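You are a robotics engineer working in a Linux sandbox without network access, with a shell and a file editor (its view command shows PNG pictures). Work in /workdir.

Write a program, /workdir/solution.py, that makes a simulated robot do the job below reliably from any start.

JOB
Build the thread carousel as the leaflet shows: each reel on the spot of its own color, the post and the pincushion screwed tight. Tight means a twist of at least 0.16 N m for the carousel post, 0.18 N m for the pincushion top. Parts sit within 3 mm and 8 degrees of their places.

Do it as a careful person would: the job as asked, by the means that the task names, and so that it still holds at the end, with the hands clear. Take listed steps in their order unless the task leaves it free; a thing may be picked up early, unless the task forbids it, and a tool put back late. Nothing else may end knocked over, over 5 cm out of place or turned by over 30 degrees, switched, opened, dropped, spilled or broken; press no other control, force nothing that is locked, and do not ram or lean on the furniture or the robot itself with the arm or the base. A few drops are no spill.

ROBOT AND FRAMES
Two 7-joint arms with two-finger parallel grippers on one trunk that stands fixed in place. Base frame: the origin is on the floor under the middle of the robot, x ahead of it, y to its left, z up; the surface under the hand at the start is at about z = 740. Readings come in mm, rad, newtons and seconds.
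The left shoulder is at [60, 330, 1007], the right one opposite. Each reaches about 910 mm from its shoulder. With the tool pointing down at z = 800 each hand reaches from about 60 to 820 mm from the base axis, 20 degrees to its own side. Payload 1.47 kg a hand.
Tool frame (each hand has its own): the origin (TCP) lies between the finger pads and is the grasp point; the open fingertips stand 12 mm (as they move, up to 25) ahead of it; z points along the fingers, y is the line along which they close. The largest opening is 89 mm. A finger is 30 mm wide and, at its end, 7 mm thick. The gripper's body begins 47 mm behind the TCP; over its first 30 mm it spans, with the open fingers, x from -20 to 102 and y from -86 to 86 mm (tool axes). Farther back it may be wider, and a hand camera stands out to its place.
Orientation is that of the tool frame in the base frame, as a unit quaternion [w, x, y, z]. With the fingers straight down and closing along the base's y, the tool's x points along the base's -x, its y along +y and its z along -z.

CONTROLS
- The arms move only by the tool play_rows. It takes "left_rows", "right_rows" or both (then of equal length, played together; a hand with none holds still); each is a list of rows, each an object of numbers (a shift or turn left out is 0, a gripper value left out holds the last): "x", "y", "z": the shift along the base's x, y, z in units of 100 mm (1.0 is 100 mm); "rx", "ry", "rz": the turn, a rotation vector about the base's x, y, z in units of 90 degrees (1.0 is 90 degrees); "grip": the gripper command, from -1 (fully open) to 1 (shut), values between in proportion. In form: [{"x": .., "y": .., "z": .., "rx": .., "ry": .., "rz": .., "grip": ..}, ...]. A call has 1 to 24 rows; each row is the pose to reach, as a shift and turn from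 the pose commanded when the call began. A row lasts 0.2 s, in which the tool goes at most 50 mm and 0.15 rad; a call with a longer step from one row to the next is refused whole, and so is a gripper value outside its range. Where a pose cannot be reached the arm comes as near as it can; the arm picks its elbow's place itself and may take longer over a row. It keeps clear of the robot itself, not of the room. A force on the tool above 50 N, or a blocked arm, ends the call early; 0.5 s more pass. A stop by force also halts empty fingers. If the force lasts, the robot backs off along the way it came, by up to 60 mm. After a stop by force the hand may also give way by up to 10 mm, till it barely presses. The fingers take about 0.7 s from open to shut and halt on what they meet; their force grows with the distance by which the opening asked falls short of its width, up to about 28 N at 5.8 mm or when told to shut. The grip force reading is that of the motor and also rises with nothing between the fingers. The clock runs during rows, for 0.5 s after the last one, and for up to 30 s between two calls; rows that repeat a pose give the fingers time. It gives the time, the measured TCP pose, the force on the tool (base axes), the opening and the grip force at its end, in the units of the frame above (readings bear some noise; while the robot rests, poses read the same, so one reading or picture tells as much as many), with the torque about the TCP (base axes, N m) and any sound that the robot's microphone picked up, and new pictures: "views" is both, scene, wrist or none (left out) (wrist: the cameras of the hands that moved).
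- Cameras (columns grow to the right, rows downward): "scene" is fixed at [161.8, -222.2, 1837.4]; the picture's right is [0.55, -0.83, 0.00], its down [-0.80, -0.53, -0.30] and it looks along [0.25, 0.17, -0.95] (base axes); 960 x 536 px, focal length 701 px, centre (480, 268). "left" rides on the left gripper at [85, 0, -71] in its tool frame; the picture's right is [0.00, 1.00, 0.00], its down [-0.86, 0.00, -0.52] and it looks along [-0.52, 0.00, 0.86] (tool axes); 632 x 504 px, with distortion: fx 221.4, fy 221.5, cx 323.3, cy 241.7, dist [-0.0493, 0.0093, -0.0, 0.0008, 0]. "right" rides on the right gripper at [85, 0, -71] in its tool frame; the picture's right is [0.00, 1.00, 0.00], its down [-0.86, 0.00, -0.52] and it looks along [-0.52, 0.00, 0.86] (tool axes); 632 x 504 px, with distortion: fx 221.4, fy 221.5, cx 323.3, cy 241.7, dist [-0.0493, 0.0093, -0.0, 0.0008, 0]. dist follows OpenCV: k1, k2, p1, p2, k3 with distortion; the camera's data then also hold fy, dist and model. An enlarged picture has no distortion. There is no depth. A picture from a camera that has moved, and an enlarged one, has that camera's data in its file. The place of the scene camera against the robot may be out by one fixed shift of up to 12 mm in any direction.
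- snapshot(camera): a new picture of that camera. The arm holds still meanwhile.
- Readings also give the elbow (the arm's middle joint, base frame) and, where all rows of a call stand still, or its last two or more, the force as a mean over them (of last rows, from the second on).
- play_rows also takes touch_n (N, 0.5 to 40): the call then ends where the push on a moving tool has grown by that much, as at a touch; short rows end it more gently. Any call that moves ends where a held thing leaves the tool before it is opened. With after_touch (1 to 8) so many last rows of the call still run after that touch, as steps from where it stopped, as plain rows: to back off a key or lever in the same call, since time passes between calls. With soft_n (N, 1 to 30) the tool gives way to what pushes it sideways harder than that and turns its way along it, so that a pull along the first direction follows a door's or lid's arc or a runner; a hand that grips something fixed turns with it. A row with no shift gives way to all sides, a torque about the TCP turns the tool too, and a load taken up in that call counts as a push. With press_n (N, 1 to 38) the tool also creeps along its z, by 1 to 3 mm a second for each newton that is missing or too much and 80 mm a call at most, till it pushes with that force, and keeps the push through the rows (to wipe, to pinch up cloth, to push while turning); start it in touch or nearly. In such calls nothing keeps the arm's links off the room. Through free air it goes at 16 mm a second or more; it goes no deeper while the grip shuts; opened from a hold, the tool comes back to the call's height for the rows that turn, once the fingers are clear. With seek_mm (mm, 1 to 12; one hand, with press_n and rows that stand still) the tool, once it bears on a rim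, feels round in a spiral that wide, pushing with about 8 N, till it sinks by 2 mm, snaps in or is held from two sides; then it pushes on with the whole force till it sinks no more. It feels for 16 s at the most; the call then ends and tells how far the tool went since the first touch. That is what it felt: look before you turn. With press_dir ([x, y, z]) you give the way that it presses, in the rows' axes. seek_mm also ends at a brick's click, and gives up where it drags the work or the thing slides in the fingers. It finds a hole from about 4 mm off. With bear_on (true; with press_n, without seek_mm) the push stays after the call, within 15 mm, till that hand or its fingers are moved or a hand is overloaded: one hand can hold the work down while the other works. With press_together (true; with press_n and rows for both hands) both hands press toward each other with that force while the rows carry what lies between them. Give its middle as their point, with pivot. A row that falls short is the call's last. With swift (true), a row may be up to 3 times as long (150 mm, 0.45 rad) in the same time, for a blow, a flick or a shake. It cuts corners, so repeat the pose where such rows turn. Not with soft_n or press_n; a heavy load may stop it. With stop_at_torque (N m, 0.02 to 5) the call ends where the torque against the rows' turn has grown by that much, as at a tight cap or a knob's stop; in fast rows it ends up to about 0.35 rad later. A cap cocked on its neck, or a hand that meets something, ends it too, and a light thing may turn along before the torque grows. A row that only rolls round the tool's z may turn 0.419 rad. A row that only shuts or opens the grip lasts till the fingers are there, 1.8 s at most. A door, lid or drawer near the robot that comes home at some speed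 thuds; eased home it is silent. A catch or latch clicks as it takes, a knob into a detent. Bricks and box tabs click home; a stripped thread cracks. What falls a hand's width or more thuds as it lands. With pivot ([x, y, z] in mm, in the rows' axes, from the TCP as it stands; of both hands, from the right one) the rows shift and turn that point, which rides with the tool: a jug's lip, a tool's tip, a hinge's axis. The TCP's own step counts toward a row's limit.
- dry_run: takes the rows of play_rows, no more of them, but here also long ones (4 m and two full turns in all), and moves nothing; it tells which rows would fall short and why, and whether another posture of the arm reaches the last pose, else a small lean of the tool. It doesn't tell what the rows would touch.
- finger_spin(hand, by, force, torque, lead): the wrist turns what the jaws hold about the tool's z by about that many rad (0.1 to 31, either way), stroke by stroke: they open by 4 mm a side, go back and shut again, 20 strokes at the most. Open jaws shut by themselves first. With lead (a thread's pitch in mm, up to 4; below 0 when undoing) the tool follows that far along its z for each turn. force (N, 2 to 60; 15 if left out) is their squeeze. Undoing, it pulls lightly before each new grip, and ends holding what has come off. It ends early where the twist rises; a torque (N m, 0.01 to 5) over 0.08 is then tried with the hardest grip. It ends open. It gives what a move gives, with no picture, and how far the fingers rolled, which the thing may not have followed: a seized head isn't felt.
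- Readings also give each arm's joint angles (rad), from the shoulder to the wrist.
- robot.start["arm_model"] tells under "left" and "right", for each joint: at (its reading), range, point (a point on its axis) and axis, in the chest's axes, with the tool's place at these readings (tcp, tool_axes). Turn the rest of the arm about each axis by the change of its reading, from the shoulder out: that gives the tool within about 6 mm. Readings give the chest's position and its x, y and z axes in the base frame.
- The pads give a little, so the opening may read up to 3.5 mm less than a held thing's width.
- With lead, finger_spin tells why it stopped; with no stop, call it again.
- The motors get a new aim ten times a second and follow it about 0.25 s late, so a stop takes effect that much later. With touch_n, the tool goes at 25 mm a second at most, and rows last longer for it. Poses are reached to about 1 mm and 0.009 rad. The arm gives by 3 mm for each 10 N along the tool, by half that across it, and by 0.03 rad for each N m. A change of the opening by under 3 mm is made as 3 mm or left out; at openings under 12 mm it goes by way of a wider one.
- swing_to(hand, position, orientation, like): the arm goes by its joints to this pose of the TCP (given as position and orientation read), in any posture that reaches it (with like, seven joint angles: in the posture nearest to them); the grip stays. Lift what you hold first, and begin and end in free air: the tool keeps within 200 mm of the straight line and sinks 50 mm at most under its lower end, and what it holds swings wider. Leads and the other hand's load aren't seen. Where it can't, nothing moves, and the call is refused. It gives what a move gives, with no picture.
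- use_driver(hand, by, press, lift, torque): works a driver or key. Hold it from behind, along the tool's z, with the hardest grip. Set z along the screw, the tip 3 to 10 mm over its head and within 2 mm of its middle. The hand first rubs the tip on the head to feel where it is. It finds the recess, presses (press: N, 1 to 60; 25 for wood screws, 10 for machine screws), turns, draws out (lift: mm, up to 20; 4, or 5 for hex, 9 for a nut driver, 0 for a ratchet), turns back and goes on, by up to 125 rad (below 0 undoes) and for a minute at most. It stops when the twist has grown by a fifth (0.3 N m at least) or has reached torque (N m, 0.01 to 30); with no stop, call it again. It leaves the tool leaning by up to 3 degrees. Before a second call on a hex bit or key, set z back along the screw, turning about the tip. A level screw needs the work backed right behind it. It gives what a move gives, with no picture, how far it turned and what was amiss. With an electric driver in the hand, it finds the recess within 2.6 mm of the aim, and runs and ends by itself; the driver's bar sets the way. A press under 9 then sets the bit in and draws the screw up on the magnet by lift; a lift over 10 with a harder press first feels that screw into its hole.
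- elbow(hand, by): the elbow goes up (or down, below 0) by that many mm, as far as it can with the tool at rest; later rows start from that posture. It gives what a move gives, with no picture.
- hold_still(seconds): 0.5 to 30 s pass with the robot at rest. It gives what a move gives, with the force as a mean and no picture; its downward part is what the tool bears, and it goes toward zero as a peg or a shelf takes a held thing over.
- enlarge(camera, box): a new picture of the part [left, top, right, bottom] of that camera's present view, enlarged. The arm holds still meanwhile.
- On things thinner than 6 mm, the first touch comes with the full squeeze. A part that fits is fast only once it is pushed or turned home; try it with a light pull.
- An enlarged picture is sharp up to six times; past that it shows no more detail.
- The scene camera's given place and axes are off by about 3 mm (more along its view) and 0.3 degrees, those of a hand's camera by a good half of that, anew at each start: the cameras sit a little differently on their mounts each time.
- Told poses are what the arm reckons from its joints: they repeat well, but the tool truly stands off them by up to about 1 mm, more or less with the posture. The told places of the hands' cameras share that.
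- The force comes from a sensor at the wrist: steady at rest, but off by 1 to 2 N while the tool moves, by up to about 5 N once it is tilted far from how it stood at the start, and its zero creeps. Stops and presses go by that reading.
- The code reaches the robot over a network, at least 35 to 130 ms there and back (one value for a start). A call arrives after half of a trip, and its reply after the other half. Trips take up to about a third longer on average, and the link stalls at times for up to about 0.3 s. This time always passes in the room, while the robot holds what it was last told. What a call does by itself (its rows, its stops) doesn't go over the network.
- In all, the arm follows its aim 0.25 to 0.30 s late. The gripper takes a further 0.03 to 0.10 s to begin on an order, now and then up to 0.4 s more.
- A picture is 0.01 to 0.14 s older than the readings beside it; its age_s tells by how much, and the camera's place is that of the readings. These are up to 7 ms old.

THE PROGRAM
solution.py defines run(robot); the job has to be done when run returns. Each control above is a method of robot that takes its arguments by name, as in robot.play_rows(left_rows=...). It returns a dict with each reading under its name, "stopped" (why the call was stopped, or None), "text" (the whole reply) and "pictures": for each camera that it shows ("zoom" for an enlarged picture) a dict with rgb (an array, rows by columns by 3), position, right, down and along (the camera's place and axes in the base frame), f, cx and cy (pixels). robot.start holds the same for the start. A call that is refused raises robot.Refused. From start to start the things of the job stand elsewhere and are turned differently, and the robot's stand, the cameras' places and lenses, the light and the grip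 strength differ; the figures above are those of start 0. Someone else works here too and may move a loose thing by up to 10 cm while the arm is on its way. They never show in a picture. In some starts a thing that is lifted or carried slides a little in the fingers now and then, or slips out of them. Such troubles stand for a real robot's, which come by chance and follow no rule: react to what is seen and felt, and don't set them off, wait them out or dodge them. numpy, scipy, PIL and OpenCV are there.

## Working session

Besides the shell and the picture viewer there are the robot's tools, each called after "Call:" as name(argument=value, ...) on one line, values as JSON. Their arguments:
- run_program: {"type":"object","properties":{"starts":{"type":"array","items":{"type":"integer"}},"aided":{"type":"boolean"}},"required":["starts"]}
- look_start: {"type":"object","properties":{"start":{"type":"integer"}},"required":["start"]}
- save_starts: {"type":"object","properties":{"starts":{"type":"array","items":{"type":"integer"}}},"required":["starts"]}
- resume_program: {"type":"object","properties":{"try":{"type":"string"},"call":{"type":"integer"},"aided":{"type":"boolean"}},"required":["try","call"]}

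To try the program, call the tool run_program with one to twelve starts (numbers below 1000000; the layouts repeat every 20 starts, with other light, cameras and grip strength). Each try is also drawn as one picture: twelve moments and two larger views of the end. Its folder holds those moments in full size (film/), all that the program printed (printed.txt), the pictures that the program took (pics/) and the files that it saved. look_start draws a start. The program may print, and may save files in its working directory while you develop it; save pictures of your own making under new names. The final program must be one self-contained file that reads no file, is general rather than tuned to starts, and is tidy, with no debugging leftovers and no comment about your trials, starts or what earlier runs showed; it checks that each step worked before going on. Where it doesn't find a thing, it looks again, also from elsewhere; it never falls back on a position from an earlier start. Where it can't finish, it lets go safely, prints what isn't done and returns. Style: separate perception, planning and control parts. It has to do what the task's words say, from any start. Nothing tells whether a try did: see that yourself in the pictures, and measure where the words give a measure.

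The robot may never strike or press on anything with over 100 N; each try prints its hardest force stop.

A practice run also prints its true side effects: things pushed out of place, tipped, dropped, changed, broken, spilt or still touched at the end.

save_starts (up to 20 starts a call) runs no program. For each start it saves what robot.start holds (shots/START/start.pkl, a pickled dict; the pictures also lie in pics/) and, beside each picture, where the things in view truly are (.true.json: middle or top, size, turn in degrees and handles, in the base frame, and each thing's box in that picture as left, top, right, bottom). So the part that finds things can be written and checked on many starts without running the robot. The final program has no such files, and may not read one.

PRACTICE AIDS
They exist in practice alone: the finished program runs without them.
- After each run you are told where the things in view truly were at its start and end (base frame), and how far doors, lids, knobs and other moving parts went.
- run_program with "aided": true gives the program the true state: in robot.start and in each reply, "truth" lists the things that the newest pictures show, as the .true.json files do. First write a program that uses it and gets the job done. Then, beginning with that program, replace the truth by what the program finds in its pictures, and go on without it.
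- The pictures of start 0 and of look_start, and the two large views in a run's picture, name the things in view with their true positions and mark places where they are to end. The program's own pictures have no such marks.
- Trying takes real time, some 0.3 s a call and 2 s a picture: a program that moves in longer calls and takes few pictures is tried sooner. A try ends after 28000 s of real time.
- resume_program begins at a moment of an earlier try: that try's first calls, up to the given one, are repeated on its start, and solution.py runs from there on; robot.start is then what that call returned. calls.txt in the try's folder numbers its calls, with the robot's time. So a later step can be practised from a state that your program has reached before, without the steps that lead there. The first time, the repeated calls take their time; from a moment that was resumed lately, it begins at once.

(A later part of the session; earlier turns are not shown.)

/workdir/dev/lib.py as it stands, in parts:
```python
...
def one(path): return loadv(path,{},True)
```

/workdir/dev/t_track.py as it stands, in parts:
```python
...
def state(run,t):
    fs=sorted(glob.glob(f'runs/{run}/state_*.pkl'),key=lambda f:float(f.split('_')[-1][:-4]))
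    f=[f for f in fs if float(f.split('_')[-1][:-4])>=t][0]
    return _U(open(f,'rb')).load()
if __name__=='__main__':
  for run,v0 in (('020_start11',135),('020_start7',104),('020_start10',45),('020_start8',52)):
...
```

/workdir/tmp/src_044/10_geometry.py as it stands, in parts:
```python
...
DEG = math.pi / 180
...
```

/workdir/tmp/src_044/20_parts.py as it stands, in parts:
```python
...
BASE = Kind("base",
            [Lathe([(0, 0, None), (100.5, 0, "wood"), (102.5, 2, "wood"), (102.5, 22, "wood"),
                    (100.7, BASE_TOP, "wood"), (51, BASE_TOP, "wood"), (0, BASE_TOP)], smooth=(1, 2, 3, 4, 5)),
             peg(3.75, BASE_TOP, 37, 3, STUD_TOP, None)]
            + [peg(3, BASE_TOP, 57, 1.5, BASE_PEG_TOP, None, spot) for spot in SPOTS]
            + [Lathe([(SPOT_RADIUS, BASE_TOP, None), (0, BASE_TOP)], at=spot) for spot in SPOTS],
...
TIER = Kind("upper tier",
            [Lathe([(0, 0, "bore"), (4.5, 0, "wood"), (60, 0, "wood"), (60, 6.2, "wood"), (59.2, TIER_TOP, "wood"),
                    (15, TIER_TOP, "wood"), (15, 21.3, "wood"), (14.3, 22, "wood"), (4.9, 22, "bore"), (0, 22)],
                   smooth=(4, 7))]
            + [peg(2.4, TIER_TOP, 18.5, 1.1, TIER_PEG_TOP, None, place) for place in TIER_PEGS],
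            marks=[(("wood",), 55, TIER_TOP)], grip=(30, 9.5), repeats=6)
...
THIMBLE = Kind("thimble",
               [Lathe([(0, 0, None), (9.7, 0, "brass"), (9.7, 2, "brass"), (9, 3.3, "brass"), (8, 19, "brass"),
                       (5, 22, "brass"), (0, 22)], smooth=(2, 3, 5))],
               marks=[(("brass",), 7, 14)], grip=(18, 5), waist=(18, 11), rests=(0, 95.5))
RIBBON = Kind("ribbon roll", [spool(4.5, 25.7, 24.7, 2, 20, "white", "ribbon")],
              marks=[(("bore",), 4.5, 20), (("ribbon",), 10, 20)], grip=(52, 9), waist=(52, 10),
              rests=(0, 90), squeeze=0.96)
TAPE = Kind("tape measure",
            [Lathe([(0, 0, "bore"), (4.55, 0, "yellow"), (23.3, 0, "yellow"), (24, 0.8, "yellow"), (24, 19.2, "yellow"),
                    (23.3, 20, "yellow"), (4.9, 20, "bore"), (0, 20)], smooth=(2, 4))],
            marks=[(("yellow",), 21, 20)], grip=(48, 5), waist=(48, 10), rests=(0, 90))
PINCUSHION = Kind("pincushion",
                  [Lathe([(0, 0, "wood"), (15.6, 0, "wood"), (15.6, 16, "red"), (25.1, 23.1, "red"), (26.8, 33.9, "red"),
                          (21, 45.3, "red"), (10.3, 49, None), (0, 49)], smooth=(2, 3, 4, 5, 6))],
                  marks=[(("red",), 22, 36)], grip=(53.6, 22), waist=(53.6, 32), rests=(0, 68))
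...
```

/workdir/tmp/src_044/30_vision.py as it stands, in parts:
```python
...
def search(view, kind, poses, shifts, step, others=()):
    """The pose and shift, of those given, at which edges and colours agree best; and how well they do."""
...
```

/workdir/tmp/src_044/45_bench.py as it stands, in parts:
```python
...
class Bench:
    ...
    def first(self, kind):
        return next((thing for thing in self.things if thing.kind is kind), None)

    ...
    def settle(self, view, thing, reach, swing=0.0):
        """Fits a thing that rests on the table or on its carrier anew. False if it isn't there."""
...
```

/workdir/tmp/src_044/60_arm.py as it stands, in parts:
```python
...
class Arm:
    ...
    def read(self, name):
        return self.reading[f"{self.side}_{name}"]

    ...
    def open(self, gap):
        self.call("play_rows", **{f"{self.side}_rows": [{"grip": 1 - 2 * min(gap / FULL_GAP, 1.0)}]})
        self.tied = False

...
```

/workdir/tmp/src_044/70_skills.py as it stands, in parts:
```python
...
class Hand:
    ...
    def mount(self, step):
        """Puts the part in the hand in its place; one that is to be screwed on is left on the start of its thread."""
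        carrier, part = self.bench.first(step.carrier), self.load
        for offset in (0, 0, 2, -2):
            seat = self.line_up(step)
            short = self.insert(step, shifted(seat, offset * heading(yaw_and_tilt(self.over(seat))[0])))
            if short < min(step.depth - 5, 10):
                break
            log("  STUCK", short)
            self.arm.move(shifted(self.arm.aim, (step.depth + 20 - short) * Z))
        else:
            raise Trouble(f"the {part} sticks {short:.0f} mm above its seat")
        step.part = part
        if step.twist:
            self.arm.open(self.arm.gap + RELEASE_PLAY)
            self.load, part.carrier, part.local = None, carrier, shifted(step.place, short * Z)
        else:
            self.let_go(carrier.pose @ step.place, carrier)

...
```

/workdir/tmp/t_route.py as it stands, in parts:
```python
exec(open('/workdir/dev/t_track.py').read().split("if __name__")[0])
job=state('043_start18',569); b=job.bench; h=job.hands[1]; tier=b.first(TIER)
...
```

```bash
cd /workdir && sed -i 's/spool(4.5, 25.7, 24.7, 2, 20/spool(4.5, 25.9, 24.9, 2, 20/' src/20_parts.py && sed -i 's/for offset in (0, 0, 2, -2):/for offset in (0, 0, -1.5, 1.5):/' src/70_skills.py && cat > tmp/st3.py <<'E'
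exec(open('/workdir/dev/t_track.py').read().split("if __name__")[0])
import re
log=lambda *a:None
for run in sys.argv[1:]:
    L=open(f'runs/{run}/printed.txt').read()
    tail=L[L.index('STEP 16'):]
    vs=re.findall(r'settle (?:base) (v\d+)',tail)+re.findall(r'settle upper tier (v\d+)',tail)
    t16=float(re.search(r'STEP 16 .* t=([\d.]+)',L).group(1))
    print(run)
    for v in sorted(vs):
        job=state(run,t16-0.05); b=job.bench; V=one(f'runs/{run}/{v}')
        tier=b.first(TIER)
        for n,c,p,car in V.d['things']:
            if n=='base': b.first(BASE).pose=p
        for k in (RIBBON,TAPE,PINCUSHION):
            n,c,p,car=next(x for x in V.d['things'] if x[0]==k.name); b.first(k).pose=p
        ok=b.settle(V,tier,3,5*DEG); row=[]
        for s in job.steps:
            if s.kind is THIMBLE:
                ok2=b.settle(V,s.part,3); row.append(((s.part.local[:2,3]-s.place[:2,3]).round(1).tolist() if ok2 else None))
        print(' ',v,V.d['time'],ok,round(job.steps[9].skew/DEG,1),row)
E
python tmp/st3.py 044_start3 044_start4 044_start16
```

```text
044_start3
  v123 625.0 True 0.9 [None, [-0.3, -0.7]]
  v124 625.0 True 0.9 [None, [-0.3, -0.7]]
  v127 641.4 True 0.9 [[-0.3, -0.1], [-0.3, -0.7]]
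  v130 649.1 True 0.9 [[-0.3, -0.1], [-0.3, -0.7]]
  v133 657.0 True 0.9 [[-0.2, -0.1], [-0.3, -0.7]]
  v136 664.8 True 0.9 [[-0.2, -0.2], [-0.2, -0.7]]
  v142 691.9 True 1.4 [[0.0, -1.1], [0.2, -1.1]]
  v148 714.1 True 1.2 [[-2.3, -1.4], [0.0, -1.2]]
  v153 787.6 True 0.8 [[-0.1, -0.7], None]
  v154 787.6 True 0.9 [[-0.1, -0.8], [0.2, -1.6]]
044_start4
  v144 713.6 True 0.9 [[-0.2, 0.4], None]
  v145 713.6 True 0.9 [[-0.2, 0.3], None]
  v148 730.1 True 0.9 [[-0.2, 0.4], None]
  v154 761.1 True 1.0 [[-0.2, 0.4], [-2.8, -1.2]]
  v160 787.6 True 0.9 [None, [0.1, 0.2]]
  v165 862.0 True 1.2 [[-0.5, 0.1], None]
  v166 862.0 True 1.3 [[-0.5, 0.1], [0.2, 0.4]]
044_start16
  v145 728.1 True 0.2 [None, [-0.2, 0.6]]
  v146 728.1 True 0.2 [None, [-0.2, 0.6]]
  v149 745.5 True 0.0 [[-1.0, 0.1], [0.0, 0.6]]
  v155 784.9 True -0.0 [[-0.8, 0.3], [0.1, 0.7]]
  v161 811.8 True -0.0 [[-0.6, 0.2], [0.1, 0.5]]
  v166 887.2 True -0.1 [[-1.2, 0.4], None]
  v167 887.2 True -0.1 [[-1.2, 0.3], [0.4, 0.8]]
```

```bash
cd /workdir && for f in runs/0[1-4]*_start*/printed.txt; do n=$(grep -c -E "! stop.*left the tool|has slipped" $f); if [ $n -gt 0 ]; then echo "== $f"; grep -E "^STEP|  grip|left the tool|has slipped|^ pick|shift lying" $f | grep -B3 -E "! stop.*left the tool|has slipped" | cut -c1-110; fi; done 2>/dev/null | head -120; cat src/60_arm.py
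```

```text
== runs/019_start6/printed.txt
STEP 6 red reel t=374.1
 pick red reel left 60 0 54
  grip 31.0 27.7 [0.3, -0.3, 0.4] [0.251, 0.134, -0.11, 2.48, 0.024, 0.534, -1.976] [331.41   0.     0.53  -1.
   ! stop 386.1 stopped in row 4 (left hand): the held thing left the tool; the commanded pose is now the meas
== runs/035_start12/printed.txt
STEP 4 yellow reel t=284.4
 pick yellow reel left 108 0 54
  grip 31.3 [0.4, -0.2, -0.2] [0.421, -0.415, 0.028, 3.053, 0.03, 0.508, -0.833]
   ! stop 296.0 stopped in row 3 (left hand): the held thing left the tool; the commanded pose is now the meas
== runs/035_start17/printed.txt
STEP 7 pink reel t=471.0
 pick pink reel left 180 0 54
  grip 30.8 [-0.3, 0.2, 0.4] [0.23, -0.005, -0.14, 2.663, -0.002, 0.483, 0.093]
   ! stop 483.6 stopped in row 7 (left hand): the held thing left the tool; the commanded pose is now the meas
== runs/041_start16/printed.txt
  grip 26.5 [0.1, 0.1, 0.4] [0.358, 0.023, 0.518, 2.714, -0.927, 0.487, -0.976]
 pick post right 108 0 36
  grip 7.6 [-0.4, 0.1, 0.3] [0.691, -0.134, 0.068, 2.449, 0.009, 0.829, 2.011]
   ! stop 141.7 stopped in row 3 (right hand): the held thing left the tool; the commanded pose is now the mea
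== runs/043_start16/printed.txt
STEP 8 purple reel t=433.7
 pick purple reel left 132 0 54
  grip 31.3 [-0.1, -0.1, 0.8] 24.3 [0.106, 0.194, -0.251, 2.407, 0.096, 0.55, -1.058]
   ! stop 446.9 stopped in row 8 (left hand): the held thing left the tool; the commanded pose is now the meas
== runs/044_start0/printed.txt
STEP 2 teal reel t=298.4
 pick teal reel left 96 0 54
  grip 31.6 [0.1, 0.1, 0.1] 27.8 [0.29, 0.586, 0.106, 1.78, -0.084, 0.78, -1.026]
   ! stop 307.3 stopped in row 3 (left hand): the held thing left the tool; the commanded pose is now the meas
== runs/044_start16/printed.txt
STEP 14 thimble t=604.5
 pick thimble left 24 0 40
  grip 18.9 [-0.2, -0.2, 0.9] 24.1 [0.511, 0.661, 0.225, 1.721, -0.192, 0.782, -1.894]
   ! stop 621.3 stopped in row 3 (left hand): the held thing left the tool; the commanded pose is now the meas


# =============================================================================
# Control: one arm with its gripper and its camera
# =============================================================================

class Trouble(Exception):
    """A step has not worked out."""


class OutOfReach(Trouble):
    """A hand can't get to where it is needed."""


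class Refusal(Trouble):
    """The robot has not taken an order."""


class Arm:
    ROWS_A_CALL, SLIGHT_SWAY, MOST_SWAY = 24, 70.0, 110.0

    def __init__(self, robot, side):
        self.robot, self.side, self.reading = robot, side, dict(robot.start)
        chest = make_pose(robot.start["chest position"], np.transpose(robot.start["chest axes"]))
        self.joints = Joints(robot.start["arm_model"][side], chest)
        self.linkage = Linkage(self.joints.points[0])
        self.camera, self.lens = Camera(), robot.start["pictures"][side]
        self.mount = inverse(self.pose) @ camera_pose(self.lens)
        self.aim, self.stopped, self.tied = self.pose, None, False

    def read(self, name):
        return self.reading[f"{self.side}_{name}"]

    @property
    def pose(self):
        w, x, y, z = self.read("orientation")
        return make_pose(self.read("position"), Rotation.from_quat([x, y, z, w]).as_matrix())

    @property
    def gap(self):
        return self.read("finger_gap")

    def call(self, control, **arguments):
        try:
            reply = getattr(self.robot, control)(**arguments)
        except self.robot.Refused as refusal:
            raise Refusal(f"the {self.side} arm refused: {refusal}") from refusal
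        self.reading.update(reply)
        self.stopped = reply["stopped"]
        return reply

    def rows(self, poses):
        steps = (difference(self.aim, pose) for pose in poses)
        return [dict(zip(("x", "y", "z", "rx", "ry", "rz"), [*map(float, shift / 100), *map(float, vector / (90 * DEG))]))
                for shift, vector in steps]

    def reaches(self, *goals):
        """Whether the arm can go through these poses in turn."""
        poses = []
        for start, goal in zip((self.aim, *goals), goals):
            poses += self.linkage.way(start, goal, 200, 1.2)
        return "fall short" not in self.robot.dry_run(**{f"{self.side}_rows": self.rows(poses[:24])})["text"]

    def play(self, poses, **options):
        """Plays poses as rows, and keeps track of the pose that the arm aims at. False if the rows were stopped.

        A free hand learns from where it ends up. One that is tied to something fixed doesn't, or it would strain at it.
        """
        self.call("play_rows", **{f"{self.side}_rows": self.rows(poses)}, **options)
        shift, vector = difference(poses[-1], self.pose)
        if self.tied and not self.stopped:
            self.aim = poses[-1]
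        elif self.stopped or np.linalg.norm(shift) > 1.5 or np.linalg.norm(vector) > 0.015:
            self.aim = self.pose
        else:
            self.aim = shifted(turned(poses[-1], 0.25 * vector, poses[-1][:3, 3]), 0.25 * shift)
        return not self.stopped

    def advance(self, goal, step=ROW_SHIFT, turn=ROW_TURN, **options):
        """Moves toward a pose. False if something stopped the hand."""
        poses = self.linkage.way(self.aim, goal, step, turn) + [goal]
        calls = np.array_split(poses, math.ceil(len(poses) / self.ROWS_A_CALL))
        return all(self.play(part, **options) for part in calls)

    def move(self, goal, **options):
        """Moves to a pose and checks that the hand has got there."""
        for _ in range(2):
            if not self.advance(goal, **options):
                raise Trouble(f"the {self.side} hand was stopped: {self.stopped}")
            shift, vector = difference(goal, self.pose)
            if np.linalg.norm(shift) < 3 and np.linalg.norm(vector) < 0.05:
                return
        raise OutOfReach(f"the {self.side} hand fell short by {np.linalg.norm(shift):.0f} mm")

    def turn(self, angle, centre, step, **options):
        """Turns the hand clockwise about the upright through a point, in one go."""
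        angles = np.linspace(0, angle, math.ceil(angle / step) + 1)[1:]
        return self.play([turned(self.aim, -part * Z, centre) for part in angles], **options)

    def roll(self, goal):
        """Moves to a pose that differs mainly by a roll of the wrist; briskly if the robot takes it for a pure one."""
        try:
            self.move(goal, turn=FAST_ROLL)
        except Refusal:
            self.move(goal)

    def swing(self, goal):
        """Goes to a pose by the joints, into the usual posture."""
        x, y, z, w = map(float, Rotation.from_matrix(goal[:3, :3]).as_quat())
        self.call("swing_to", hand=self.side, position=goal[:3, 3].tolist(), orientation=[w, x, y, z],
                  like=self.linkage.posture(goal))
        self.aim = self.pose

    def raise_elbow(self):
        """Brings the elbow back up if it has wandered off to one side."""
        if self.linkage.sway(self.pose, np.array(self.read("elbow"))) > self.SLIGHT_SWAY:
            log("  elbow", self.side, self.linkage.sway(self.pose, np.array(self.read("elbow"))).round(), self.read("joint angles"), self.read("position"))
            self.call("elbow", hand=self.side, by=200)
            log("     ->", self.linkage.sway(self.pose, np.array(self.read("elbow"))).round(), self.read("joint angles"), self.read("position"))

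    def fly(self, goal):
        """Moves to a pose through free air, halting to raise the elbow before that can swing out into the room."""
        way = self.linkage.way(self.aim, goal)
        self.raise_elbow()
        while way:
            elbows = self.joints.elbows(np.array(self.read("joint angles")), way)
            count = next((max(row, 2) for row, elbow in enumerate(elbows) if self.linkage.sway(way[row], elbow) > self.MOST_SWAY),
                         len(way))
            self.move(way[:count][-1])
            self.raise_elbow()
            way = way[count:]

    def open(self, gap):
        self.call("play_rows", **{f"{self.side}_rows": [{"grip": 1 - 2 * min(gap / FULL_GAP, 1.0)}]})
        self.tied = False

    def shut(self, tied):
        """Shuts the fingers, on a loose thing or on one that ties the hand to its place."""
        self.open(0)
        self.tied = tied

    def enlarge(self, box):
        picture = self.call("enlarge", camera=self.side, box=[float(edge) for edge in box])["pictures"]["zoom"]
        return View(picture, self.camera, self.pose, self.gap)

    def look(self, points, margin=15.0):
        """A view that frames the points with a margin, as far as the camera sees them."""
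        local = transform(inverse(self.pose @ self.mount), points)
        local[:, 2] = np.maximum(local[:, 2], 0.45 * np.linalg.norm(local, axis=1))
        lens, size = self.lens, np.array(self.lens["rgb"].shape[1::-1])
        matrix = np.array([[lens["f"], 0, lens["cx"]], [0, lens["f"], lens["cy"]], [0, 0, 1]])
        pixels = cv2.projectPoints(local, np.zeros(3), np.zeros(3), matrix, np.array(lens["dist"], float))[0][:, 0]
        border = margin * lens["f"] / np.median(local[:, 2])
        low, high = np.clip(pixels.min(0) - border, 0, size), np.clip(pixels.max(0) + border, 0, size)
        half = size / 2 * np.clip(((high - low) / size).max(), 1 / 6, 0.99)
        centre = np.clip((low + high) / 2, half + 1, size - half - 1)
        return self.enlarge([*(centre - half), *(centre + half)])
```

```bash
cd /workdir && for x in "019_start6 386.1" "035_start12 296.0" "035_start17 483.6" "041_start16 141.7" "043_start16 446.9" "044_start0 307.3" "044_start16 621.3"; do set -- $x; echo "== $1"; grep -n -B6 " $2" runs/$1/calls.txt | cut -c1-170; grep -A14 "stop $2" runs/$1/printed.txt | grep -E "^\[\(" | cut -c1-200;  grep -B4 "stop $2" runs/$1/printed.txt | grep settle | cut -c1-80; done
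```

```text
== 019_start6
262-262 379.6 s play_rows
263-263 379.6 s enlarge
264-264 382.2 s play_rows
265-265 383.2 s play_rows
266-266 383.5 s dry_run
267-267 384.8 s play_rows
268:268 386.1 s play_rows
[('red reel', [462.0, 303.0, 756.0], 90, 0.82)]
  settle red reel v058 [461.36 274.54 739.97] [-0.3  -2.38 -0.03] -0.0 0.91 0.92
== 035_start12
215-215 289.7 s play_rows
216-216 289.7 s enlarge
217-217 292.3 s play_rows
218-218 294.1 s play_rows
219-219 294.1 s enlarge
220-220 294.4 s dry_run
221:221 296.0 s play_rows
[('yellow reel', [233.0, 211.0, 756.0], 90, 0.9)]
  settle yellow reel v055 [275.02 227.7  739.96] [ 1.76  1.15 -0.04] 0.0 0.91 0.
== 035_start17
342-342 475.9 s enlarge
343-343 478.6 s play_rows
344-344 479.8 s play_rows
345-345 479.9 s enlarge
346-346 480.3 s dry_run
347-347 481.6 s play_rows
348:348 483.6 s play_rows
[('pink reel', [459.0, 121.0, 756.0], 90, 0.93)]
  settle pink reel v094 [413.04 296.9  739.94] [ 0.1  -0.29 -0.06] -0.0 0.93 0.9
== 041_start16
97-97 135.4 s play_rows
98-98 135.5 s enlarge
99-99 138.9 s play_rows
100-100 140.2 s play_rows
101-101 140.2 s enlarge
102-102 140.6 s dry_run
103:103 141.7 s play_rows
[('post', [312.0, -110.0, 755.0], 93, 0.36)]
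  settle post v033 [345.79 -60.13 740.05] [ 0.79 -0.13  0.05] 0.0 0.81 0.70
== 043_start16
323-323 439.4 s enlarge
324-324 442.1 s play_rows
325-325 443.1 s play_rows
326-326 443.2 s enlarge
327-327 443.6 s dry_run
328-328 444.9 s play_rows
329:329 446.9 s play_rows
[('purple reel', [463.0, 226.0, 763.0], 0, 0.88)]
  settle purple reel v075 [481.66 394.26 739.51] [-1.48  0.6  -0.49] 0.0 0.91 0.
== 044_start0
207-207 301.5 s play_rows
208-208 301.6 s enlarge
209-209 304.2 s play_rows
210-210 305.4 s play_rows
211-211 305.4 s enlarge
212-212 305.8 s dry_run
213:213 307.3 s play_rows
[('teal reel', [593.0, 114.0, 763.0], 0, 0.74)]
  settle teal reel v048 [594.76 114.94 739.67] [ 1.46  1.48 -0.33] 0.0 0.90 0.92
== 044_start16
467-467 615.4 s play_rows
468-468 615.5 s enlarge
469-469 618.5 s play_rows
470-470 619.7 s play_rows
471-471 619.8 s enlarge
472-472 620.1 s dry_run
473:473 621.3 s play_rows
[('thimble', [510.0, -52.0, 751.0], 0, 0.68)]
  settle thimble v110 [507.2  -52.37 740.07] [-1.51  0.55  0.07] -0.0 0.77 0.91
```

```bash
cd /workdir && cat src/00_head.py src/10_geometry.py src/40_finding.py
```

```text
import math
from copy import copy
from dataclasses import dataclass
from functools import cached_property, partial
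from itertools import combinations

import cv2
import numpy as np
from scipy.optimize import least_squares, linear_sum_assignment
from scipy.spatial import cKDTree
from scipy.spatial.transform import Rotation


# =============================================================================
# Geometry. Poses are 4 x 4 matrices; lengths are in mm, angles in rad.
# =============================================================================

X, Y, Z = np.eye(3)
DEG = math.pi / 180


def unit(v):
    return v / np.maximum(np.linalg.norm(v, axis=-1, keepdims=True), 1e-12)


def wrap(angle):
    return (angle + math.pi) % math.tau - math.pi


def heading(angle):
    return np.array([math.cos(angle), math.sin(angle), 0.0])


def azimuth(v):
    return math.atan2(v[1], v[0])


def rotation(vector):
    return cv2.Rodrigues(np.asarray(vector, float))[0]


def rotation_vector(matrix):
    return Rotation.from_matrix(matrix).as_rotvec()


def nearest_rotation(matrix):
    left, _, right = np.linalg.svd(matrix)
    return left @ right


def turn_between(a, b):
    """The smallest rotation vector that takes the direction a to the direction b."""
    axis = np.cross(a, b)
    return unit(axis) * math.atan2(np.linalg.norm(axis), np.dot(a, b))


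def make_pose(position=(0, 0, 0), axes=np.eye(3)):
    pose = np.eye(4)
    pose[:3, :3], pose[:3, 3] = axes, position
    return pose


def upright(position, yaw=0.0):
    return make_pose(position, rotation(yaw * Z))


def inverse(pose):
    return make_pose(-pose[:3, :3].T @ pose[:3, 3], pose[:3, :3].T)


def transform(pose, points):
    return np.asarray(points, float) @ pose[:3, :3].T + pose[:3, 3]


def shifted(pose, shift):
    return make_pose(pose[:3, 3] + shift, pose[:3, :3])


def turned(pose, vector, centre):
    """The pose after a turn by a rotation vector about a point."""
    turn = rotation(vector)
    return make_pose(centre + turn @ (pose[:3, 3] - centre), turn @ pose[:3, :3])


def lean(pose):
    """The angle between a pose's z axis and the vertical."""
    return math.acos(np.clip(pose[2, 2], -1, 1))


def flat_distance(a, b):
    return math.hypot(a[0] - b[0], a[1] - b[1])




def difference(start, goal):
    """The shift and the rotation vector that lead from one pose to another."""
    return goal[:3, 3] - start[:3, 3], rotation_vector(goal[:3, :3] @ start[:3, :3].T)


# =============================================================================
# Perception: finding the leaflet and the parts
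# =============================================================================

CELL = 15.0
TABLE_CELLS = np.array([(x, y, 0) for x in np.arange(165, 850, CELL) for y in np.arange(-720, 721, CELL)])
GOOD_FIT, CLEAR_FIT, SURE_FIT = 0.35, 0.46, 0.6


def table_colour(views, level):
    cells = TABLE_CELLS[(np.abs(TABLE_CELLS[:, :2] - (430, 0)) < (180, 620)).all(1)] + level * Z
    return np.median(np.vstack([sample(view.rgb, view.project(cells))[view.frames(cells)] for view in views]), axis=0)


def triangulate(first, second):
    """The places of the features that two views share."""
    (keys, looks), (other_keys, other_looks) = (
        cv2.SIFT_create(1500).detectAndCompute(cv2.cvtColor(view.rgb, cv2.COLOR_RGB2GRAY), None) for view in (first, second))
    if min(len(keys), len(other_keys)) < 10:
        return np.zeros((0, 3))
    matches = [best for best, next_best in cv2.BFMatcher().knnMatch(looks, other_looks, k=2)
               if best.distance < 0.8 * next_best.distance]
    rays = first.rays(np.reshape([keys[match.queryIdx].pt for match in matches], (-1, 2)))
    other_rays = second.rays(np.reshape([other_keys[match.trainIdx].pt for match in matches], (-1, 2)))
    normals, baseline = np.cross(rays, other_rays), second.eye - first.eye
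    depths = (np.cross(baseline, other_rays) * normals).sum(1) / ((normals ** 2).sum(1) + 1e-12)
    return (first.eye + depths[:, None] * rays)[(np.abs(unit(normals) @ baseline) < 2) & (depths > 80) & (depths < 700)]


class Leaflet:
    """The leaflet on its stand: a leaning sheet whose x axis runs along its foot and whose y axis runs up it."""

    WIDTH, HEIGHT, BLANK_BORDER = 425.0, 320.0, 15.0

    def __init__(self, points, level):
        centre = points.mean(0)
        normal = np.linalg.svd(points - centre, full_matrices=False)[2][2]
        normal *= np.sign(normal[2])
        across = unit(np.cross(Z, normal))
        up = np.cross(normal, across)
        along = np.sort((points[points[:, 2] > np.percentile(points[:, 2], 30)] - centre) @ across)
        first = np.argmax(np.searchsorted(along, along + self.WIDTH) - np.arange(len(along)))
        left, right = np.percentile(along[first:np.searchsorted(along, along[first] + self.WIDTH)], (1, 99))
        seen = (right - left) / 2 + self.BLANK_BORDER
        half = max(seen, self.WIDTH - seen)
        foot = centre + across * (left + right) / 2 + up * (level - centre[2]) / up[2]
        self.pose = make_pose(foot, np.column_stack([across, up, normal]))
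        self.box = np.array([[(-seen, 0, -6), (seen, self.HEIGHT, -2)]])
        sheet = np.meshgrid(np.linspace(-half, half, 48), np.linspace(0, self.HEIGHT, 40), [0.0])
        self.points = transform(self.pose, np.stack(sheet, -1).reshape(-1, 3))

    @classmethod
    def find(cls, views, level):
        """The leaflet as the largest leaning plane of printed features, or None."""
        pairs = [pair for pair in combinations(views, 2)
                 if 30 < np.linalg.norm(pair[0].eye - pair[1].eye) < 130 and pair[0].camera is pair[1].camera]
        points = np.vstack([triangulate(*pair) for pair in pairs] + [np.zeros((0, 3))])
        points = points[(points[:, 2] > level + 8) & (points[:, 2] < level + cls.HEIGHT)]
        best = points[:0]
        for trio in np.random.default_rng(0).choice(points, (400, 3)) if len(points) else ():
            normal = unit(np.cross(trio[1] - trio[0], trio[2] - trio[0]))
            near = points[np.abs((points - trio[0]) @ normal) < 7]
            if 0.25 < abs(normal[2]) < 0.75 and len(near) > len(best):
                best = near
        return cls(best, level) if len(best) >= 25 else None

    def hull(self):
        return self.points

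    def covers(self, points):
        """Which of the points lie behind the sheet."""
        local = transform(inverse(self.pose), points)
        return (np.abs(local[..., 0]) < self.box[0, 1, 0]) & (local[..., 2] < 0)

    def hides(self, points, eye):
        into = inverse(self.pose)
        return boxes_hide(transform(into, points), transform(into, eye), self.box)


def likely_places(view, mark, level, others, count):
    """The places on the table above which a view shows the clearest patches of a mark."""
    materials, radius, height = mark
    coarse = TABLE_CELLS[view.frames(TABLE_CELLS + (level + height) * Z)]
    if not len(coarse):
        return []
    step = radius / 3
    ticks = [np.arange(low - CELL, high + CELL, step) for low, high in zip(coarse.min(0)[:2], coarse.max(0)[:2])]
    cells = np.stack(np.meshgrid(*ticks, [level + height], indexing="ij"), -1)[:, :, 0]
    features = colour_features(sample(view.image, view.project(cells)))
    misfit = np.min([colour_misfit(features, material) for material in materials], axis=0)
    likeness = 1 / (1 + (misfit / 4) ** 2)
    if materials != ("bore",):
        likeness *= view.frames(cells)
    response = cv2.GaussianBlur(likeness, (0, 0), 1.5) - cv2.GaussianBlur(likeness, (0, 0), 4.0)
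    peaks = (response == cv2.dilate(response, np.ones((5, 5)))) & (response > 0.1)
    patches = cells[peaks][np.argsort(-response[peaks])]
    free = view.shows(patches, others)
    for other in others:
        free &= ~other.covers(patches)
    return list(patches[free][:count] - height * Z)


def bare_around(view, thing, level, others):
    """The share of the ring around a thing in which a view shows the bare table."""
    ring = [thing.middle * [1, 1, 0] + level * Z + (thing.kind.size + 8) * heading(angle)
            for angle in np.arange(0, math.tau, 0.15)]
    ring = np.array(ring)[view.shows(np.array(ring), others + [thing])]
    if not len(ring):
        return 0.0
    return (colour_misfit(colour_features(sample(view.image, view.project(ring))), "table") < 9).mean()


def fit_on_table(view, kind, place, others, tip=0.0):
    """The best fit of a part that rests near a place on the table, upright or tipped over."""
    step, reach = max(1.0, kind.size / 25), 0.15 * kind.height + 10 if tip else 0.2 * kind.radius + 8
    if tip:
        yaws, spreads = np.arange(0, math.tau, 2.5 * step / kind.size), (6, 6, 1.5, 0.01, 0.01, 0.2)
    else:
        yaws = np.arange(0, math.tau / kind.repeats, 1.5 * step / kind.size) if kind.repeats else [0.0]
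        spreads = (6, 6, 1.5, 0.003, 0.003, 0.1)
    pose, _ = search(view, kind, [kind.resting(place, tip, yaw) for yaw in yaws], grid(reach, step), step, others)
    return refine(view, kind, pose, spreads, 2 * step, others)


@dataclass
class Find:
    """A part as it was made out in one view, and how well."""
    thing: Thing
    quality: float
    eye: np.ndarray

    def bears_out(self, other):
        """Whether this is the same part, seen from another place."""
        return (np.linalg.norm(self.eye - other.eye) > 30 and np.linalg.norm(self.thing.middle - other.thing.middle) < 10
                and abs(self.thing.pose[:3, 2] @ other.thing.pose[:3, 2]) > 0.9)


def find_parts(views, kind, count, level, others, tips):
    """What the views show of so many parts of a kind, tipped by one of these angles. The others are what is already known."""
    finds = []
    for view in views if tips else ():
        sure = [find.thing for find in finds if find.quality > SURE_FIT]
        for place in sum((likely_places(view, mark, level, others + sure, count + 1) for mark in kind.marks), []):
            for tip in tips:
                fit = fit_on_table(view, kind, place, others, tip)
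                thing = Thing(kind, fit.pose)
                in_view, bare = view.shows(thing.hull(), others).mean(), bare_around(view, thing, level, others)
                likelihood = 1.0 if tip == kind.rests[0] else 0.82
                finds.append(Find(thing, fit.quality * math.sqrt(in_view) * min(bare / 0.6, 1) * likelihood, view.eye))
    return [find for find in finds if find.quality > GOOD_FIT]


def median_colour(samples):
    return colour_features(np.median(np.vstack(samples), axis=0))


def name_colours(colours, names):
    """Gives each of the colours a name of its own."""
    misfits = np.array([[colour_misfit(colour, name) for name in names] for colour in colours])
    return [names[column] for column in linear_sum_assignment(np.sqrt(misfits))[1]]


def thread_colour(views, reel, others):
    """The colour of a reel's thread, or None if the views show too little of it."""
    samples = []
    for view in views:
        points, materials, areas = skin(view, REEL, reel.pose, others)
        if areas[materials == "thread"].sum() > 120:
            samples.append(sample(view.image, view.project(points[materials == "thread"])))
    return median_colour(samples) if samples else None


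def spot_colours(views, base):
    colours = []
    for spot in SPOTS:
        ring = transform(base.pose, [spot + 13 * heading(angle) for angle in np.arange(0, math.tau, 0.3)])
        colours.append(median_colour([sample(view.image, view.project(ring))[view.shows(ring)] for view in views]))
    return name_colours(colours, COLOURS)
```

Call:
run_program(starts=[25,26,28,29,31,32], aided=true)

```text
start 25: the program ran to its end; ended at 822 s after 627 calls; force stops 0; side effects: none; picture: runs/045_start25/film.png
truly, at the start (base frame, mm): quilting thread reel middle [602.0, 272.0, 763.0], turned -132.0 degrees; quilting thread reel middle [543.0, 122.0, 763.0], turned -69.0 degrees; quilting thread reel middle [263.0, 258.0, 763.0], turned -85.0 degrees; quilting thread reel middle [340.0, 129.0, 763.0], turned -130.0 degrees; quilting thread reel middle [606.0, 74.0, 763.0], turned 101.0 degrees; quilting thread reel middle [350.0, 281.0, 763.0], turned -60.0 degrees; quilting thread reel middle [251.0, 148.0, 763.0], turned 88.0 degrees; quilting thread reel middle [567.0, -2.0, 763.0], turned 167.0 degrees; upper tier middle [559.0, -484.0, 751.0], turned 34.0 degrees; brass thimble middle [402.0, 114.0, 751.0], turned -81.0 degrees; wound bobbin middle [242.0, -99.0, 746.0], turned -2.0 degrees; wound bobbin middle [531.0, -209.0, 746.0], turned 74.0 degrees; brass thimble middle [278.0, -141.0, 751.0], turned 140.0 degrees; wound bobbin middle [240.0, -471.0, 746.0], turned 20.0 degrees; wound bobbin middle [261.0, -296.0, 746.0], turned 5.0 degrees; ribbon roll middle [336.0, -204.0, 750.0], turned 80.0 degrees
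truly, at the end (base frame, mm): quilting thread reel middle [351.0, -51.0, 787.0], turned -48.0 degrees; quilting thread reel middle [372.0, -102.0, 787.0], turned -141.0 degrees; quilting thread reel middle [425.0, -124.0, 787.0], turned -144.0 degrees; quilting thread reel middle [477.0, -102.0, 787.0], turned -178.0 degrees; quilting thread reel middle [499.0, -50.0, 787.0], turned 148.0 degrees; quilting thread reel middle [477.0, 3.0, 787.0], turned -48.0 degrees; quilting thread reel middle [425.0, 25.0, 787.0], turned 29.0 degrees; quilting thread reel middle [372.0, 2.0, 787.0], turned 95.0 degrees; upper tier middle [425.0, -50.0, 860.0], turned 90.0 degrees; brass thimble middle [381.0, -50.0, 867.0], turned -93.0 degrees; wound bobbin middle [403.0, -89.0, 862.0], turned -14.0 degrees; wound bobbin middle [447.0, -88.0, 862.0], turned 86.0 degrees; brass thimble middle [469.0, -49.0, 867.0], turned 177.0 degrees; wound bobbin middle [447.0, -11.0, 862.0], turned 103.0 degrees; wound bobbin middle [403.0, -11.0, 862.0], turned 52.0 degrees; ribbon roll middle [425.0, -50.0, 881.0], turned 92.0 degrees

start 26: the program ran to its end; ended at 912 s after 686 calls; force stops 0; side effects: none; picture: runs/045_start26/film.png
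truly, at the start (base frame, mm): quilting thread reel middle [462.0, 274.0, 763.0], turned 21.0 degrees; quilting thread reel middle [371.0, 253.0, 763.0], turned 75.0 degrees; quilting thread reel middle [419.0, 374.0, 763.0], turned -131.0 degrees; quilting thread reel middle [238.0, 60.0, 763.0], turned 130.0 degrees; quilting thread reel middle [589.0, 195.0, 763.0], turned 101.0 degrees; quilting thread reel middle [467.0, 201.0, 763.0], turned 134.0 degrees; quilting thread reel middle [403.0, 453.0, 763.0], turned -88.0 degrees; quilting thread reel middle [578.0, 468.0, 763.0], turned 74.0 degrees; upper tier middle [490.0, -143.0, 751.0], turned -100.0 degrees; brass thimble middle [339.0, -147.0, 751.0], turned 177.0 degrees; wound bobbin middle [385.0, -279.0, 746.0], turned 33.0 degrees; wound bobbin middle [559.0, -263.0, 746.0], turned 47.0 degrees; brass thimble middle [426.0, -416.0, 751.0], turned 90.0 degrees; wound bobbin middle [373.0, -85.0, 746.0], turned 91.0 degrees; wound bobbin middle [640.0, -104.0, 746.0], turned -30.0 degrees; ribbon roll middle [414.0, -351.0, 750.0], turned -128.0 degrees
truly, at the end (base frame, mm): quilting thread reel middle [351.0, 50.0, 787.0], turned -68.0 degrees; quilting thread reel middle [372.0, -3.0, 787.0], turned -179.0 degrees; quilting thread reel middle [425.0, -24.0, 787.0], turned 129.0 degrees; quilting thread reel middle [477.0, -2.0, 787.0], turned 114.0 degrees; quilting thread reel middle [499.0, 50.0, 787.0], turned 34.0 degrees; quilting thread reel middle [477.0, 102.0, 787.0], turned 130.0 degrees; quilting thread reel middle [424.0, 124.0, 787.0], turned 161.0 degrees; quilting thread reel middle [372.0, 103.0, 787.0], turned -38.0 degrees; upper tier middle [425.0, 50.0, 860.0], turned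 -90.0 degrees; brass thimble middle [469.0, 50.0, 867.0], turned -172.0 degrees; wound bobbin middle [448.0, 89.0, 862.0], turned 34.0 degrees; wound bobbin middle [403.0, 90.0, 862.0], turned 11.0 degrees; brass thimble middle [381.0, 50.0, 867.0], turned 151.0 degrees; wound bobbin middle [403.0, 12.0, 862.0], turned 105.0 degrees; wound bobbin middle [448.0, 12.0, 862.0], turned -21.0 degrees; ribbon roll middle [425.0, 50.0, 881.0], turned -83.0 degrees

start 28: the program ran to its end; ended at 849 s after 652 calls; force stops 0; side effects: none; picture: runs/045_start28/film.png
truly, at the start (base frame, mm): quilting thread reel middle [238.0, 204.0, 763.0], turned 122.0 degrees; quilting thread reel middle [512.0, 202.0, 763.0], turned -24.0 degrees; quilting thread reel middle [392.0, 269.0, 763.0], turned 148.0 degrees; quilting thread reel middle [451.0, 111.0, 763.0], turned -134.0 degrees; quilting thread reel middle [601.0, -10.0, 763.0], turned 179.0 degrees; quilting thread reel middle [500.0, 283.0, 763.0], turned 176.0 degrees; quilting thread reel middle [409.0, 339.0, 763.0], turned 119.0 degrees; quilting thread reel middle [267.0, 366.0, 763.0], turned -45.0 degrees; upper tier middle [478.0, -249.0, 751.0], turned 112.0 degrees; brass thimble middle [353.0, 111.0, 751.0], turned 98.0 degrees; wound bobbin middle [256.0, -299.0, 746.0], turned -77.0 degrees; wound bobbin middle [264.0, -226.0, 746.0], turned 36.0 degrees; brass thimble middle [281.0, 56.0, 751.0], turned -81.0 degrees; wound bobbin middle [590.0, -161.0, 746.0], turned -169.0 degrees; wound bobbin middle [345.0, -384.0, 746.0], turned 68.0 degrees; ribbon roll middle [508.0, -394.0, 750.0], turned -117.0 degrees
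truly, at the end (base frame, mm): quilting thread reel middle [351.0, -50.0, 787.0], turned -130.0 degrees; quilting thread reel middle [372.0, -102.0, 787.0], turned -108.0 degrees; quilting thread reel middle [425.0, -124.0, 787.0], turned 75.0 degrees; quilting thread reel middle [478.0, -102.0, 787.0], turned -85.0 degrees; quilting thread reel middle [499.0, -50.0, 787.0], turned 179.0 degrees; quilting thread reel middle [477.0, 2.0, 787.0], turned -168.0 degrees; quilting thread reel middle [425.0, 24.0, 787.0], turned -2.0 degrees; quilting thread reel middle [373.0, 2.0, 787.0], turned -155.0 degrees; upper tier middle [425.0, -50.0, 860.0], turned 150.0 degrees; brass thimble middle [469.0, -49.0, 867.0], turned 98.0 degrees; wound bobbin middle [402.0, -88.0, 862.0], turned -50.0 degrees; wound bobbin middle [403.0, -10.0, 862.0], turned 47.0 degrees; brass thimble middle [381.0, -49.0, 867.0], turned -82.0 degrees; wound bobbin middle [447.0, -11.0, 862.0], turned 167.0 degrees; wound bobbin middle [447.0, -88.0, 862.0], turned 115.0 degrees; ribbon roll middle [424.0, -50.0, 881.0], turned -69.0 degrees

start 29: the program ran to its end; ended at 801 s after 622 calls; force stops 0; side effects: none; picture: runs/045_start29/film.png
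truly, at the start (base frame, mm): quilting thread reel middle [244.0, 459.0, 763.0], turned -96.0 degrees; quilting thread reel middle [336.0, 198.0, 763.0], turned 147.0 degrees; quilting thread reel middle [546.0, 317.0, 763.0], turned 67.0 degrees; quilting thread reel middle [319.0, 348.0, 763.0], turned -143.0 degrees; quilting thread reel middle [404.0, 225.0, 763.0], turned 85.0 degrees; quilting thread reel middle [591.0, 116.0, 763.0], turned 163.0 degrees; quilting thread reel middle [441.0, 337.0, 763.0], turned -38.0 degrees; quilting thread reel middle [383.0, 301.0, 763.0], turned 64.0 degrees; upper tier middle [438.0, -144.0, 751.0], turned 8.0 degrees; brass thimble middle [310.0, -152.0, 751.0], turned 51.0 degrees; wound bobbin middle [547.0, -137.0, 746.0], turned -25.0 degrees; wound bobbin middle [312.0, -220.0, 746.0], turned -101.0 degrees; brass thimble middle [257.0, -90.0, 751.0], turned -103.0 degrees; wound bobbin middle [422.0, -304.0, 746.0], turned -51.0 degrees; wound bobbin middle [491.0, -334.0, 746.0], turned -71.0 degrees; ribbon roll middle [662.0, -257.0, 750.0], turned -112.0 degrees
truly, at the end (base frame, mm): quilting thread reel middle [351.0, 51.0, 787.0], turned -47.0 degrees; quilting thread reel middle [373.0, -2.0, 787.0], turned 76.0 degrees; quilting thread reel middle [425.0, -24.0, 787.0], turned -5.0 degrees; quilting thread reel middle [478.0, -3.0, 787.0], turned 133.0 degrees; quilting thread reel middle [499.0, 50.0, 787.0], turned 134.0 degrees; quilting thread reel middle [477.0, 102.0, 787.0], turned 139.0 degrees; quilting thread reel middle [426.0, 124.0, 787.0], turned -15.0 degrees; quilting thread reel middle [372.0, 103.0, 787.0], turned -19.0 degrees; upper tier middle [425.0, 50.0, 860.0], turned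 30.0 degrees; brass thimble middle [381.0, 51.0, 867.0], turned 62.0 degrees; wound bobbin middle [403.0, 12.0, 862.0], turned -1.0 degrees; wound bobbin middle [403.0, 89.0, 862.0], turned -77.0 degrees; brass thimble middle [470.0, 51.0, 867.0], turned -80.0 degrees; wound bobbin middle [448.0, 89.0, 862.0], turned -52.0 degrees; wound bobbin middle [447.0, 12.0, 862.0], turned -36.0 degrees; ribbon roll middle [425.0, 50.0, 881.0], turned -52.0 degrees

start 31: the program ran to its end; ended at 1104 s after 786 calls; force stops 0; side effects: none; picture: runs/045_start31/film.png
truly, at the start (base frame, mm): quilting thread reel middle [475.0, 156.0, 763.0], turned -74.0 degrees; quilting thread reel middle [510.0, 101.0, 763.0], turned 3.0 degrees; quilting thread reel middle [593.0, 184.0, 763.0], turned -7.0 degrees; quilting thread reel middle [343.0, 182.0, 763.0], turned -100.0 degrees; quilting thread reel middle [304.0, 309.0, 763.0], turned -16.0 degrees; quilting thread reel middle [716.0, 135.0, 763.0], turned 157.0 degrees; quilting thread reel middle [480.0, 410.0, 763.0], turned -104.0 degrees; quilting thread reel middle [368.0, 101.0, 763.0], turned -101.0 degrees; upper tier middle [564.0, -309.0, 751.0], turned 12.0 degrees; brass thimble middle [407.0, -207.0, 751.0], turned -154.0 degrees; wound bobbin middle [309.0, 46.0, 746.0], turned -41.0 degrees; wound bobbin middle [331.0, -190.0, 746.0], turned 135.0 degrees; brass thimble middle [373.0, -419.0, 751.0], turned -19.0 degrees; wound bobbin middle [313.0, -137.0, 746.0], turned -2.0 degrees; wound bobbin middle [330.0, -439.0, 746.0], turned -2.0 degrees; ribbon roll middle [358.0, -316.0, 750.0], turned 138.0 degrees
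truly, at the end (base frame, mm): quilting thread reel middle [401.0, -50.0, 787.0], turned 19.0 degrees; quilting thread reel middle [422.0, -102.0, 787.0], turned -72.0 degrees; quilting thread reel middle [475.0, -124.0, 787.0], turned -88.0 degrees; quilting thread reel middle [528.0, -102.0, 787.0], turned 74.0 degrees; quilting thread reel middle [549.0, -50.0, 787.0], turned 31.0 degrees; quilting thread reel middle [527.0, 2.0, 787.0], turned 142.0 degrees; quilting thread reel middle [475.0, 24.0, 787.0], turned 159.0 degrees; quilting thread reel middle [422.0, 2.0, 787.0], turned -161.0 degrees; upper tier middle [475.0, -50.0, 860.0], turned 30.0 degrees; brass thimble middle [520.0, -50.0, 867.0], turned -118.0 degrees; wound bobbin middle [498.0, -11.0, 862.0], turned -29.0 degrees; wound bobbin middle [498.0, -88.0, 862.0], turned 136.0 degrees; brass thimble middle [431.0, -49.0, 867.0], turned 29.0 degrees; wound bobbin middle [453.0, -88.0, 862.0], turned -37.0 degrees; wound bobbin middle [453.0, -11.0, 862.0], turned 58.0 degrees; ribbon roll middle [475.0, -50.0, 881.0], turned 174.0 degrees

start 32: the program ran to its end; ended at 860 s after 653 calls; force stops 0; side effects: none; picture: runs/045_start32/film.png
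truly, at the start (base frame, mm): quilting thread reel middle [344.0, 236.0, 763.0], turned 123.0 degrees; quilting thread reel middle [269.0, 12.0, 763.0], turned -158.0 degrees; quilting thread reel middle [275.0, 228.0, 763.0], turned -149.0 degrees; quilting thread reel middle [506.0, 329.0, 763.0], turned -176.0 degrees; quilting thread reel middle [596.0, 85.0, 763.0], turned -93.0 degrees; quilting thread reel middle [537.0, 399.0, 763.0], turned -125.0 degrees; quilting thread reel middle [505.0, 484.0, 763.0], turned 52.0 degrees; quilting thread reel middle [359.0, 350.0, 763.0], turned -150.0 degrees; upper tier middle [487.0, -240.0, 751.0], turned -92.0 degrees; brass thimble middle [311.0, -127.0, 751.0], turned 25.0 degrees; wound bobbin middle [667.0, -168.0, 746.0], turned -72.0 degrees; wound bobbin middle [245.0, -85.0, 746.0], turned 116.0 degrees; brass thimble middle [316.0, -383.0, 751.0], turned -147.0 degrees; wound bobbin middle [267.0, -426.0, 746.0], turned -164.0 degrees; wound bobbin middle [243.0, -261.0, 746.0], turned -54.0 degrees; ribbon roll middle [307.0, -310.0, 750.0], turned 29.0 degrees
truly, at the end (base frame, mm): quilting thread reel middle [351.0, 50.0, 787.0], turned -142.0 degrees; quilting thread reel middle [373.0, -3.0, 787.0], turned 165.0 degrees; quilting thread reel middle [425.0, -24.0, 787.0], turned 165.0 degrees; quilting thread reel middle [478.0, -2.0, 787.0], turned 99.0 degrees; quilting thread reel middle [500.0, 50.0, 787.0], turned -34.0 degrees; quilting thread reel middle [478.0, 102.0, 787.0], turned -172.0 degrees; quilting thread reel middle [425.0, 124.0, 787.0], turned 112.0 degrees; quilting thread reel middle [373.0, 102.0, 787.0], turned 114.0 degrees; upper tier middle [425.0, 50.0, 860.0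], turned -90.0 degrees; brass thimble middle [469.0, 49.0, 867.0], turned 61.0 degrees; wound bobbin middle [403.0, 11.0, 862.0], turned -36.0 degrees; wound bobbin middle [403.0, 88.0, 862.0], turned 174.0 degrees; brass thimble middle [380.0, 49.0, 867.0], turned -86.0 degrees; wound bobbin middle [448.0, 88.0, 862.0], turned -142.0 degrees; wound bobbin middle [447.0, 11.0, 862.0], turned -23.0 degrees; ribbon roll middle [425.0, 50.0, 881.0], turned 77.0 degrees
```

```bash
cd /workdir; cat > dev/s2.sh <<'E'
#!/bin/bash
for d in /workdir/runs/$1_start*; do echo "== $(basename $d)"; awk '/^STEP/{s=$2; next} /^ hold/{tw=""} /  twists/{tw=tw" "$3; next} /TROUBLE|Trying|STUCK|NOT |Error|Giving|^stock \[.+\]|File.*line|FINAL|built|posture|shift lying.*reel/{print s": "$0} END{print "twists"tw}' $d/printed.txt | sed 's/  */ /g' | cut -c1-${2:-130} | head -${3:-14}; done
E
chmod +x dev/s2.sh; dev/s2.sh 045
```

```text
== 045_start25
18: FINAL skew 0.34363855551810985
18: The carousel is built.
twists 0.39 0.29 0.05 0.45 0.33
== 045_start26
10: TROUBLE: the right hand can't get the black bobbin to its place.
18: FINAL skew -0.3824166209531989
18: The carousel is built.
twists 0.22 0.1 -0.01 0.29 0.65
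== 045_start28
14: TROUBLE: the thimble is not where it was.
18: FINAL skew -0.22870091256690295
18: The carousel is built.
twists 0.4 0.51 0.27 0.37 0.38
== 045_start29
16: STUCK 51.82027362676433
18: FINAL skew -0.2644080527597707
18: The carousel is built.
twists 0.47 0.22 0.13 0.0 0.38
== 045_start31
3: TROUBLE: the left hand was stopped: stopped in row 3 (left hand): the held thing left the tool; the commanded pose is now the m
3: TROUBLE: neither hand can stand the green reel up.
3: shift lying green reel left 22 1 56 [495. 315. 740.] 0.0
8: TROUBLE: the left hand was stopped: stopped in row 3 (left hand): the held thing left the tool; the commanded pose is now the m
8: shift lying purple reel left 0 0 56 [468.5 370.08 756. ] 1.5707963267948966
8: shift lying purple reel left 30 1 56 [480. 390. 740.] 0.0
18: FINAL skew 0.12682783531977967
18: The carousel is built.
twists 0.25 0.27 0.33 0.24 0.4
== 045_start32
10: TROUBLE: the fingers have missed the black bobbin.
18: FINAL skew -0.4130728109370778
18: The carousel is built.
twists 0.17 0.02 0.24 0.41 0.54
```

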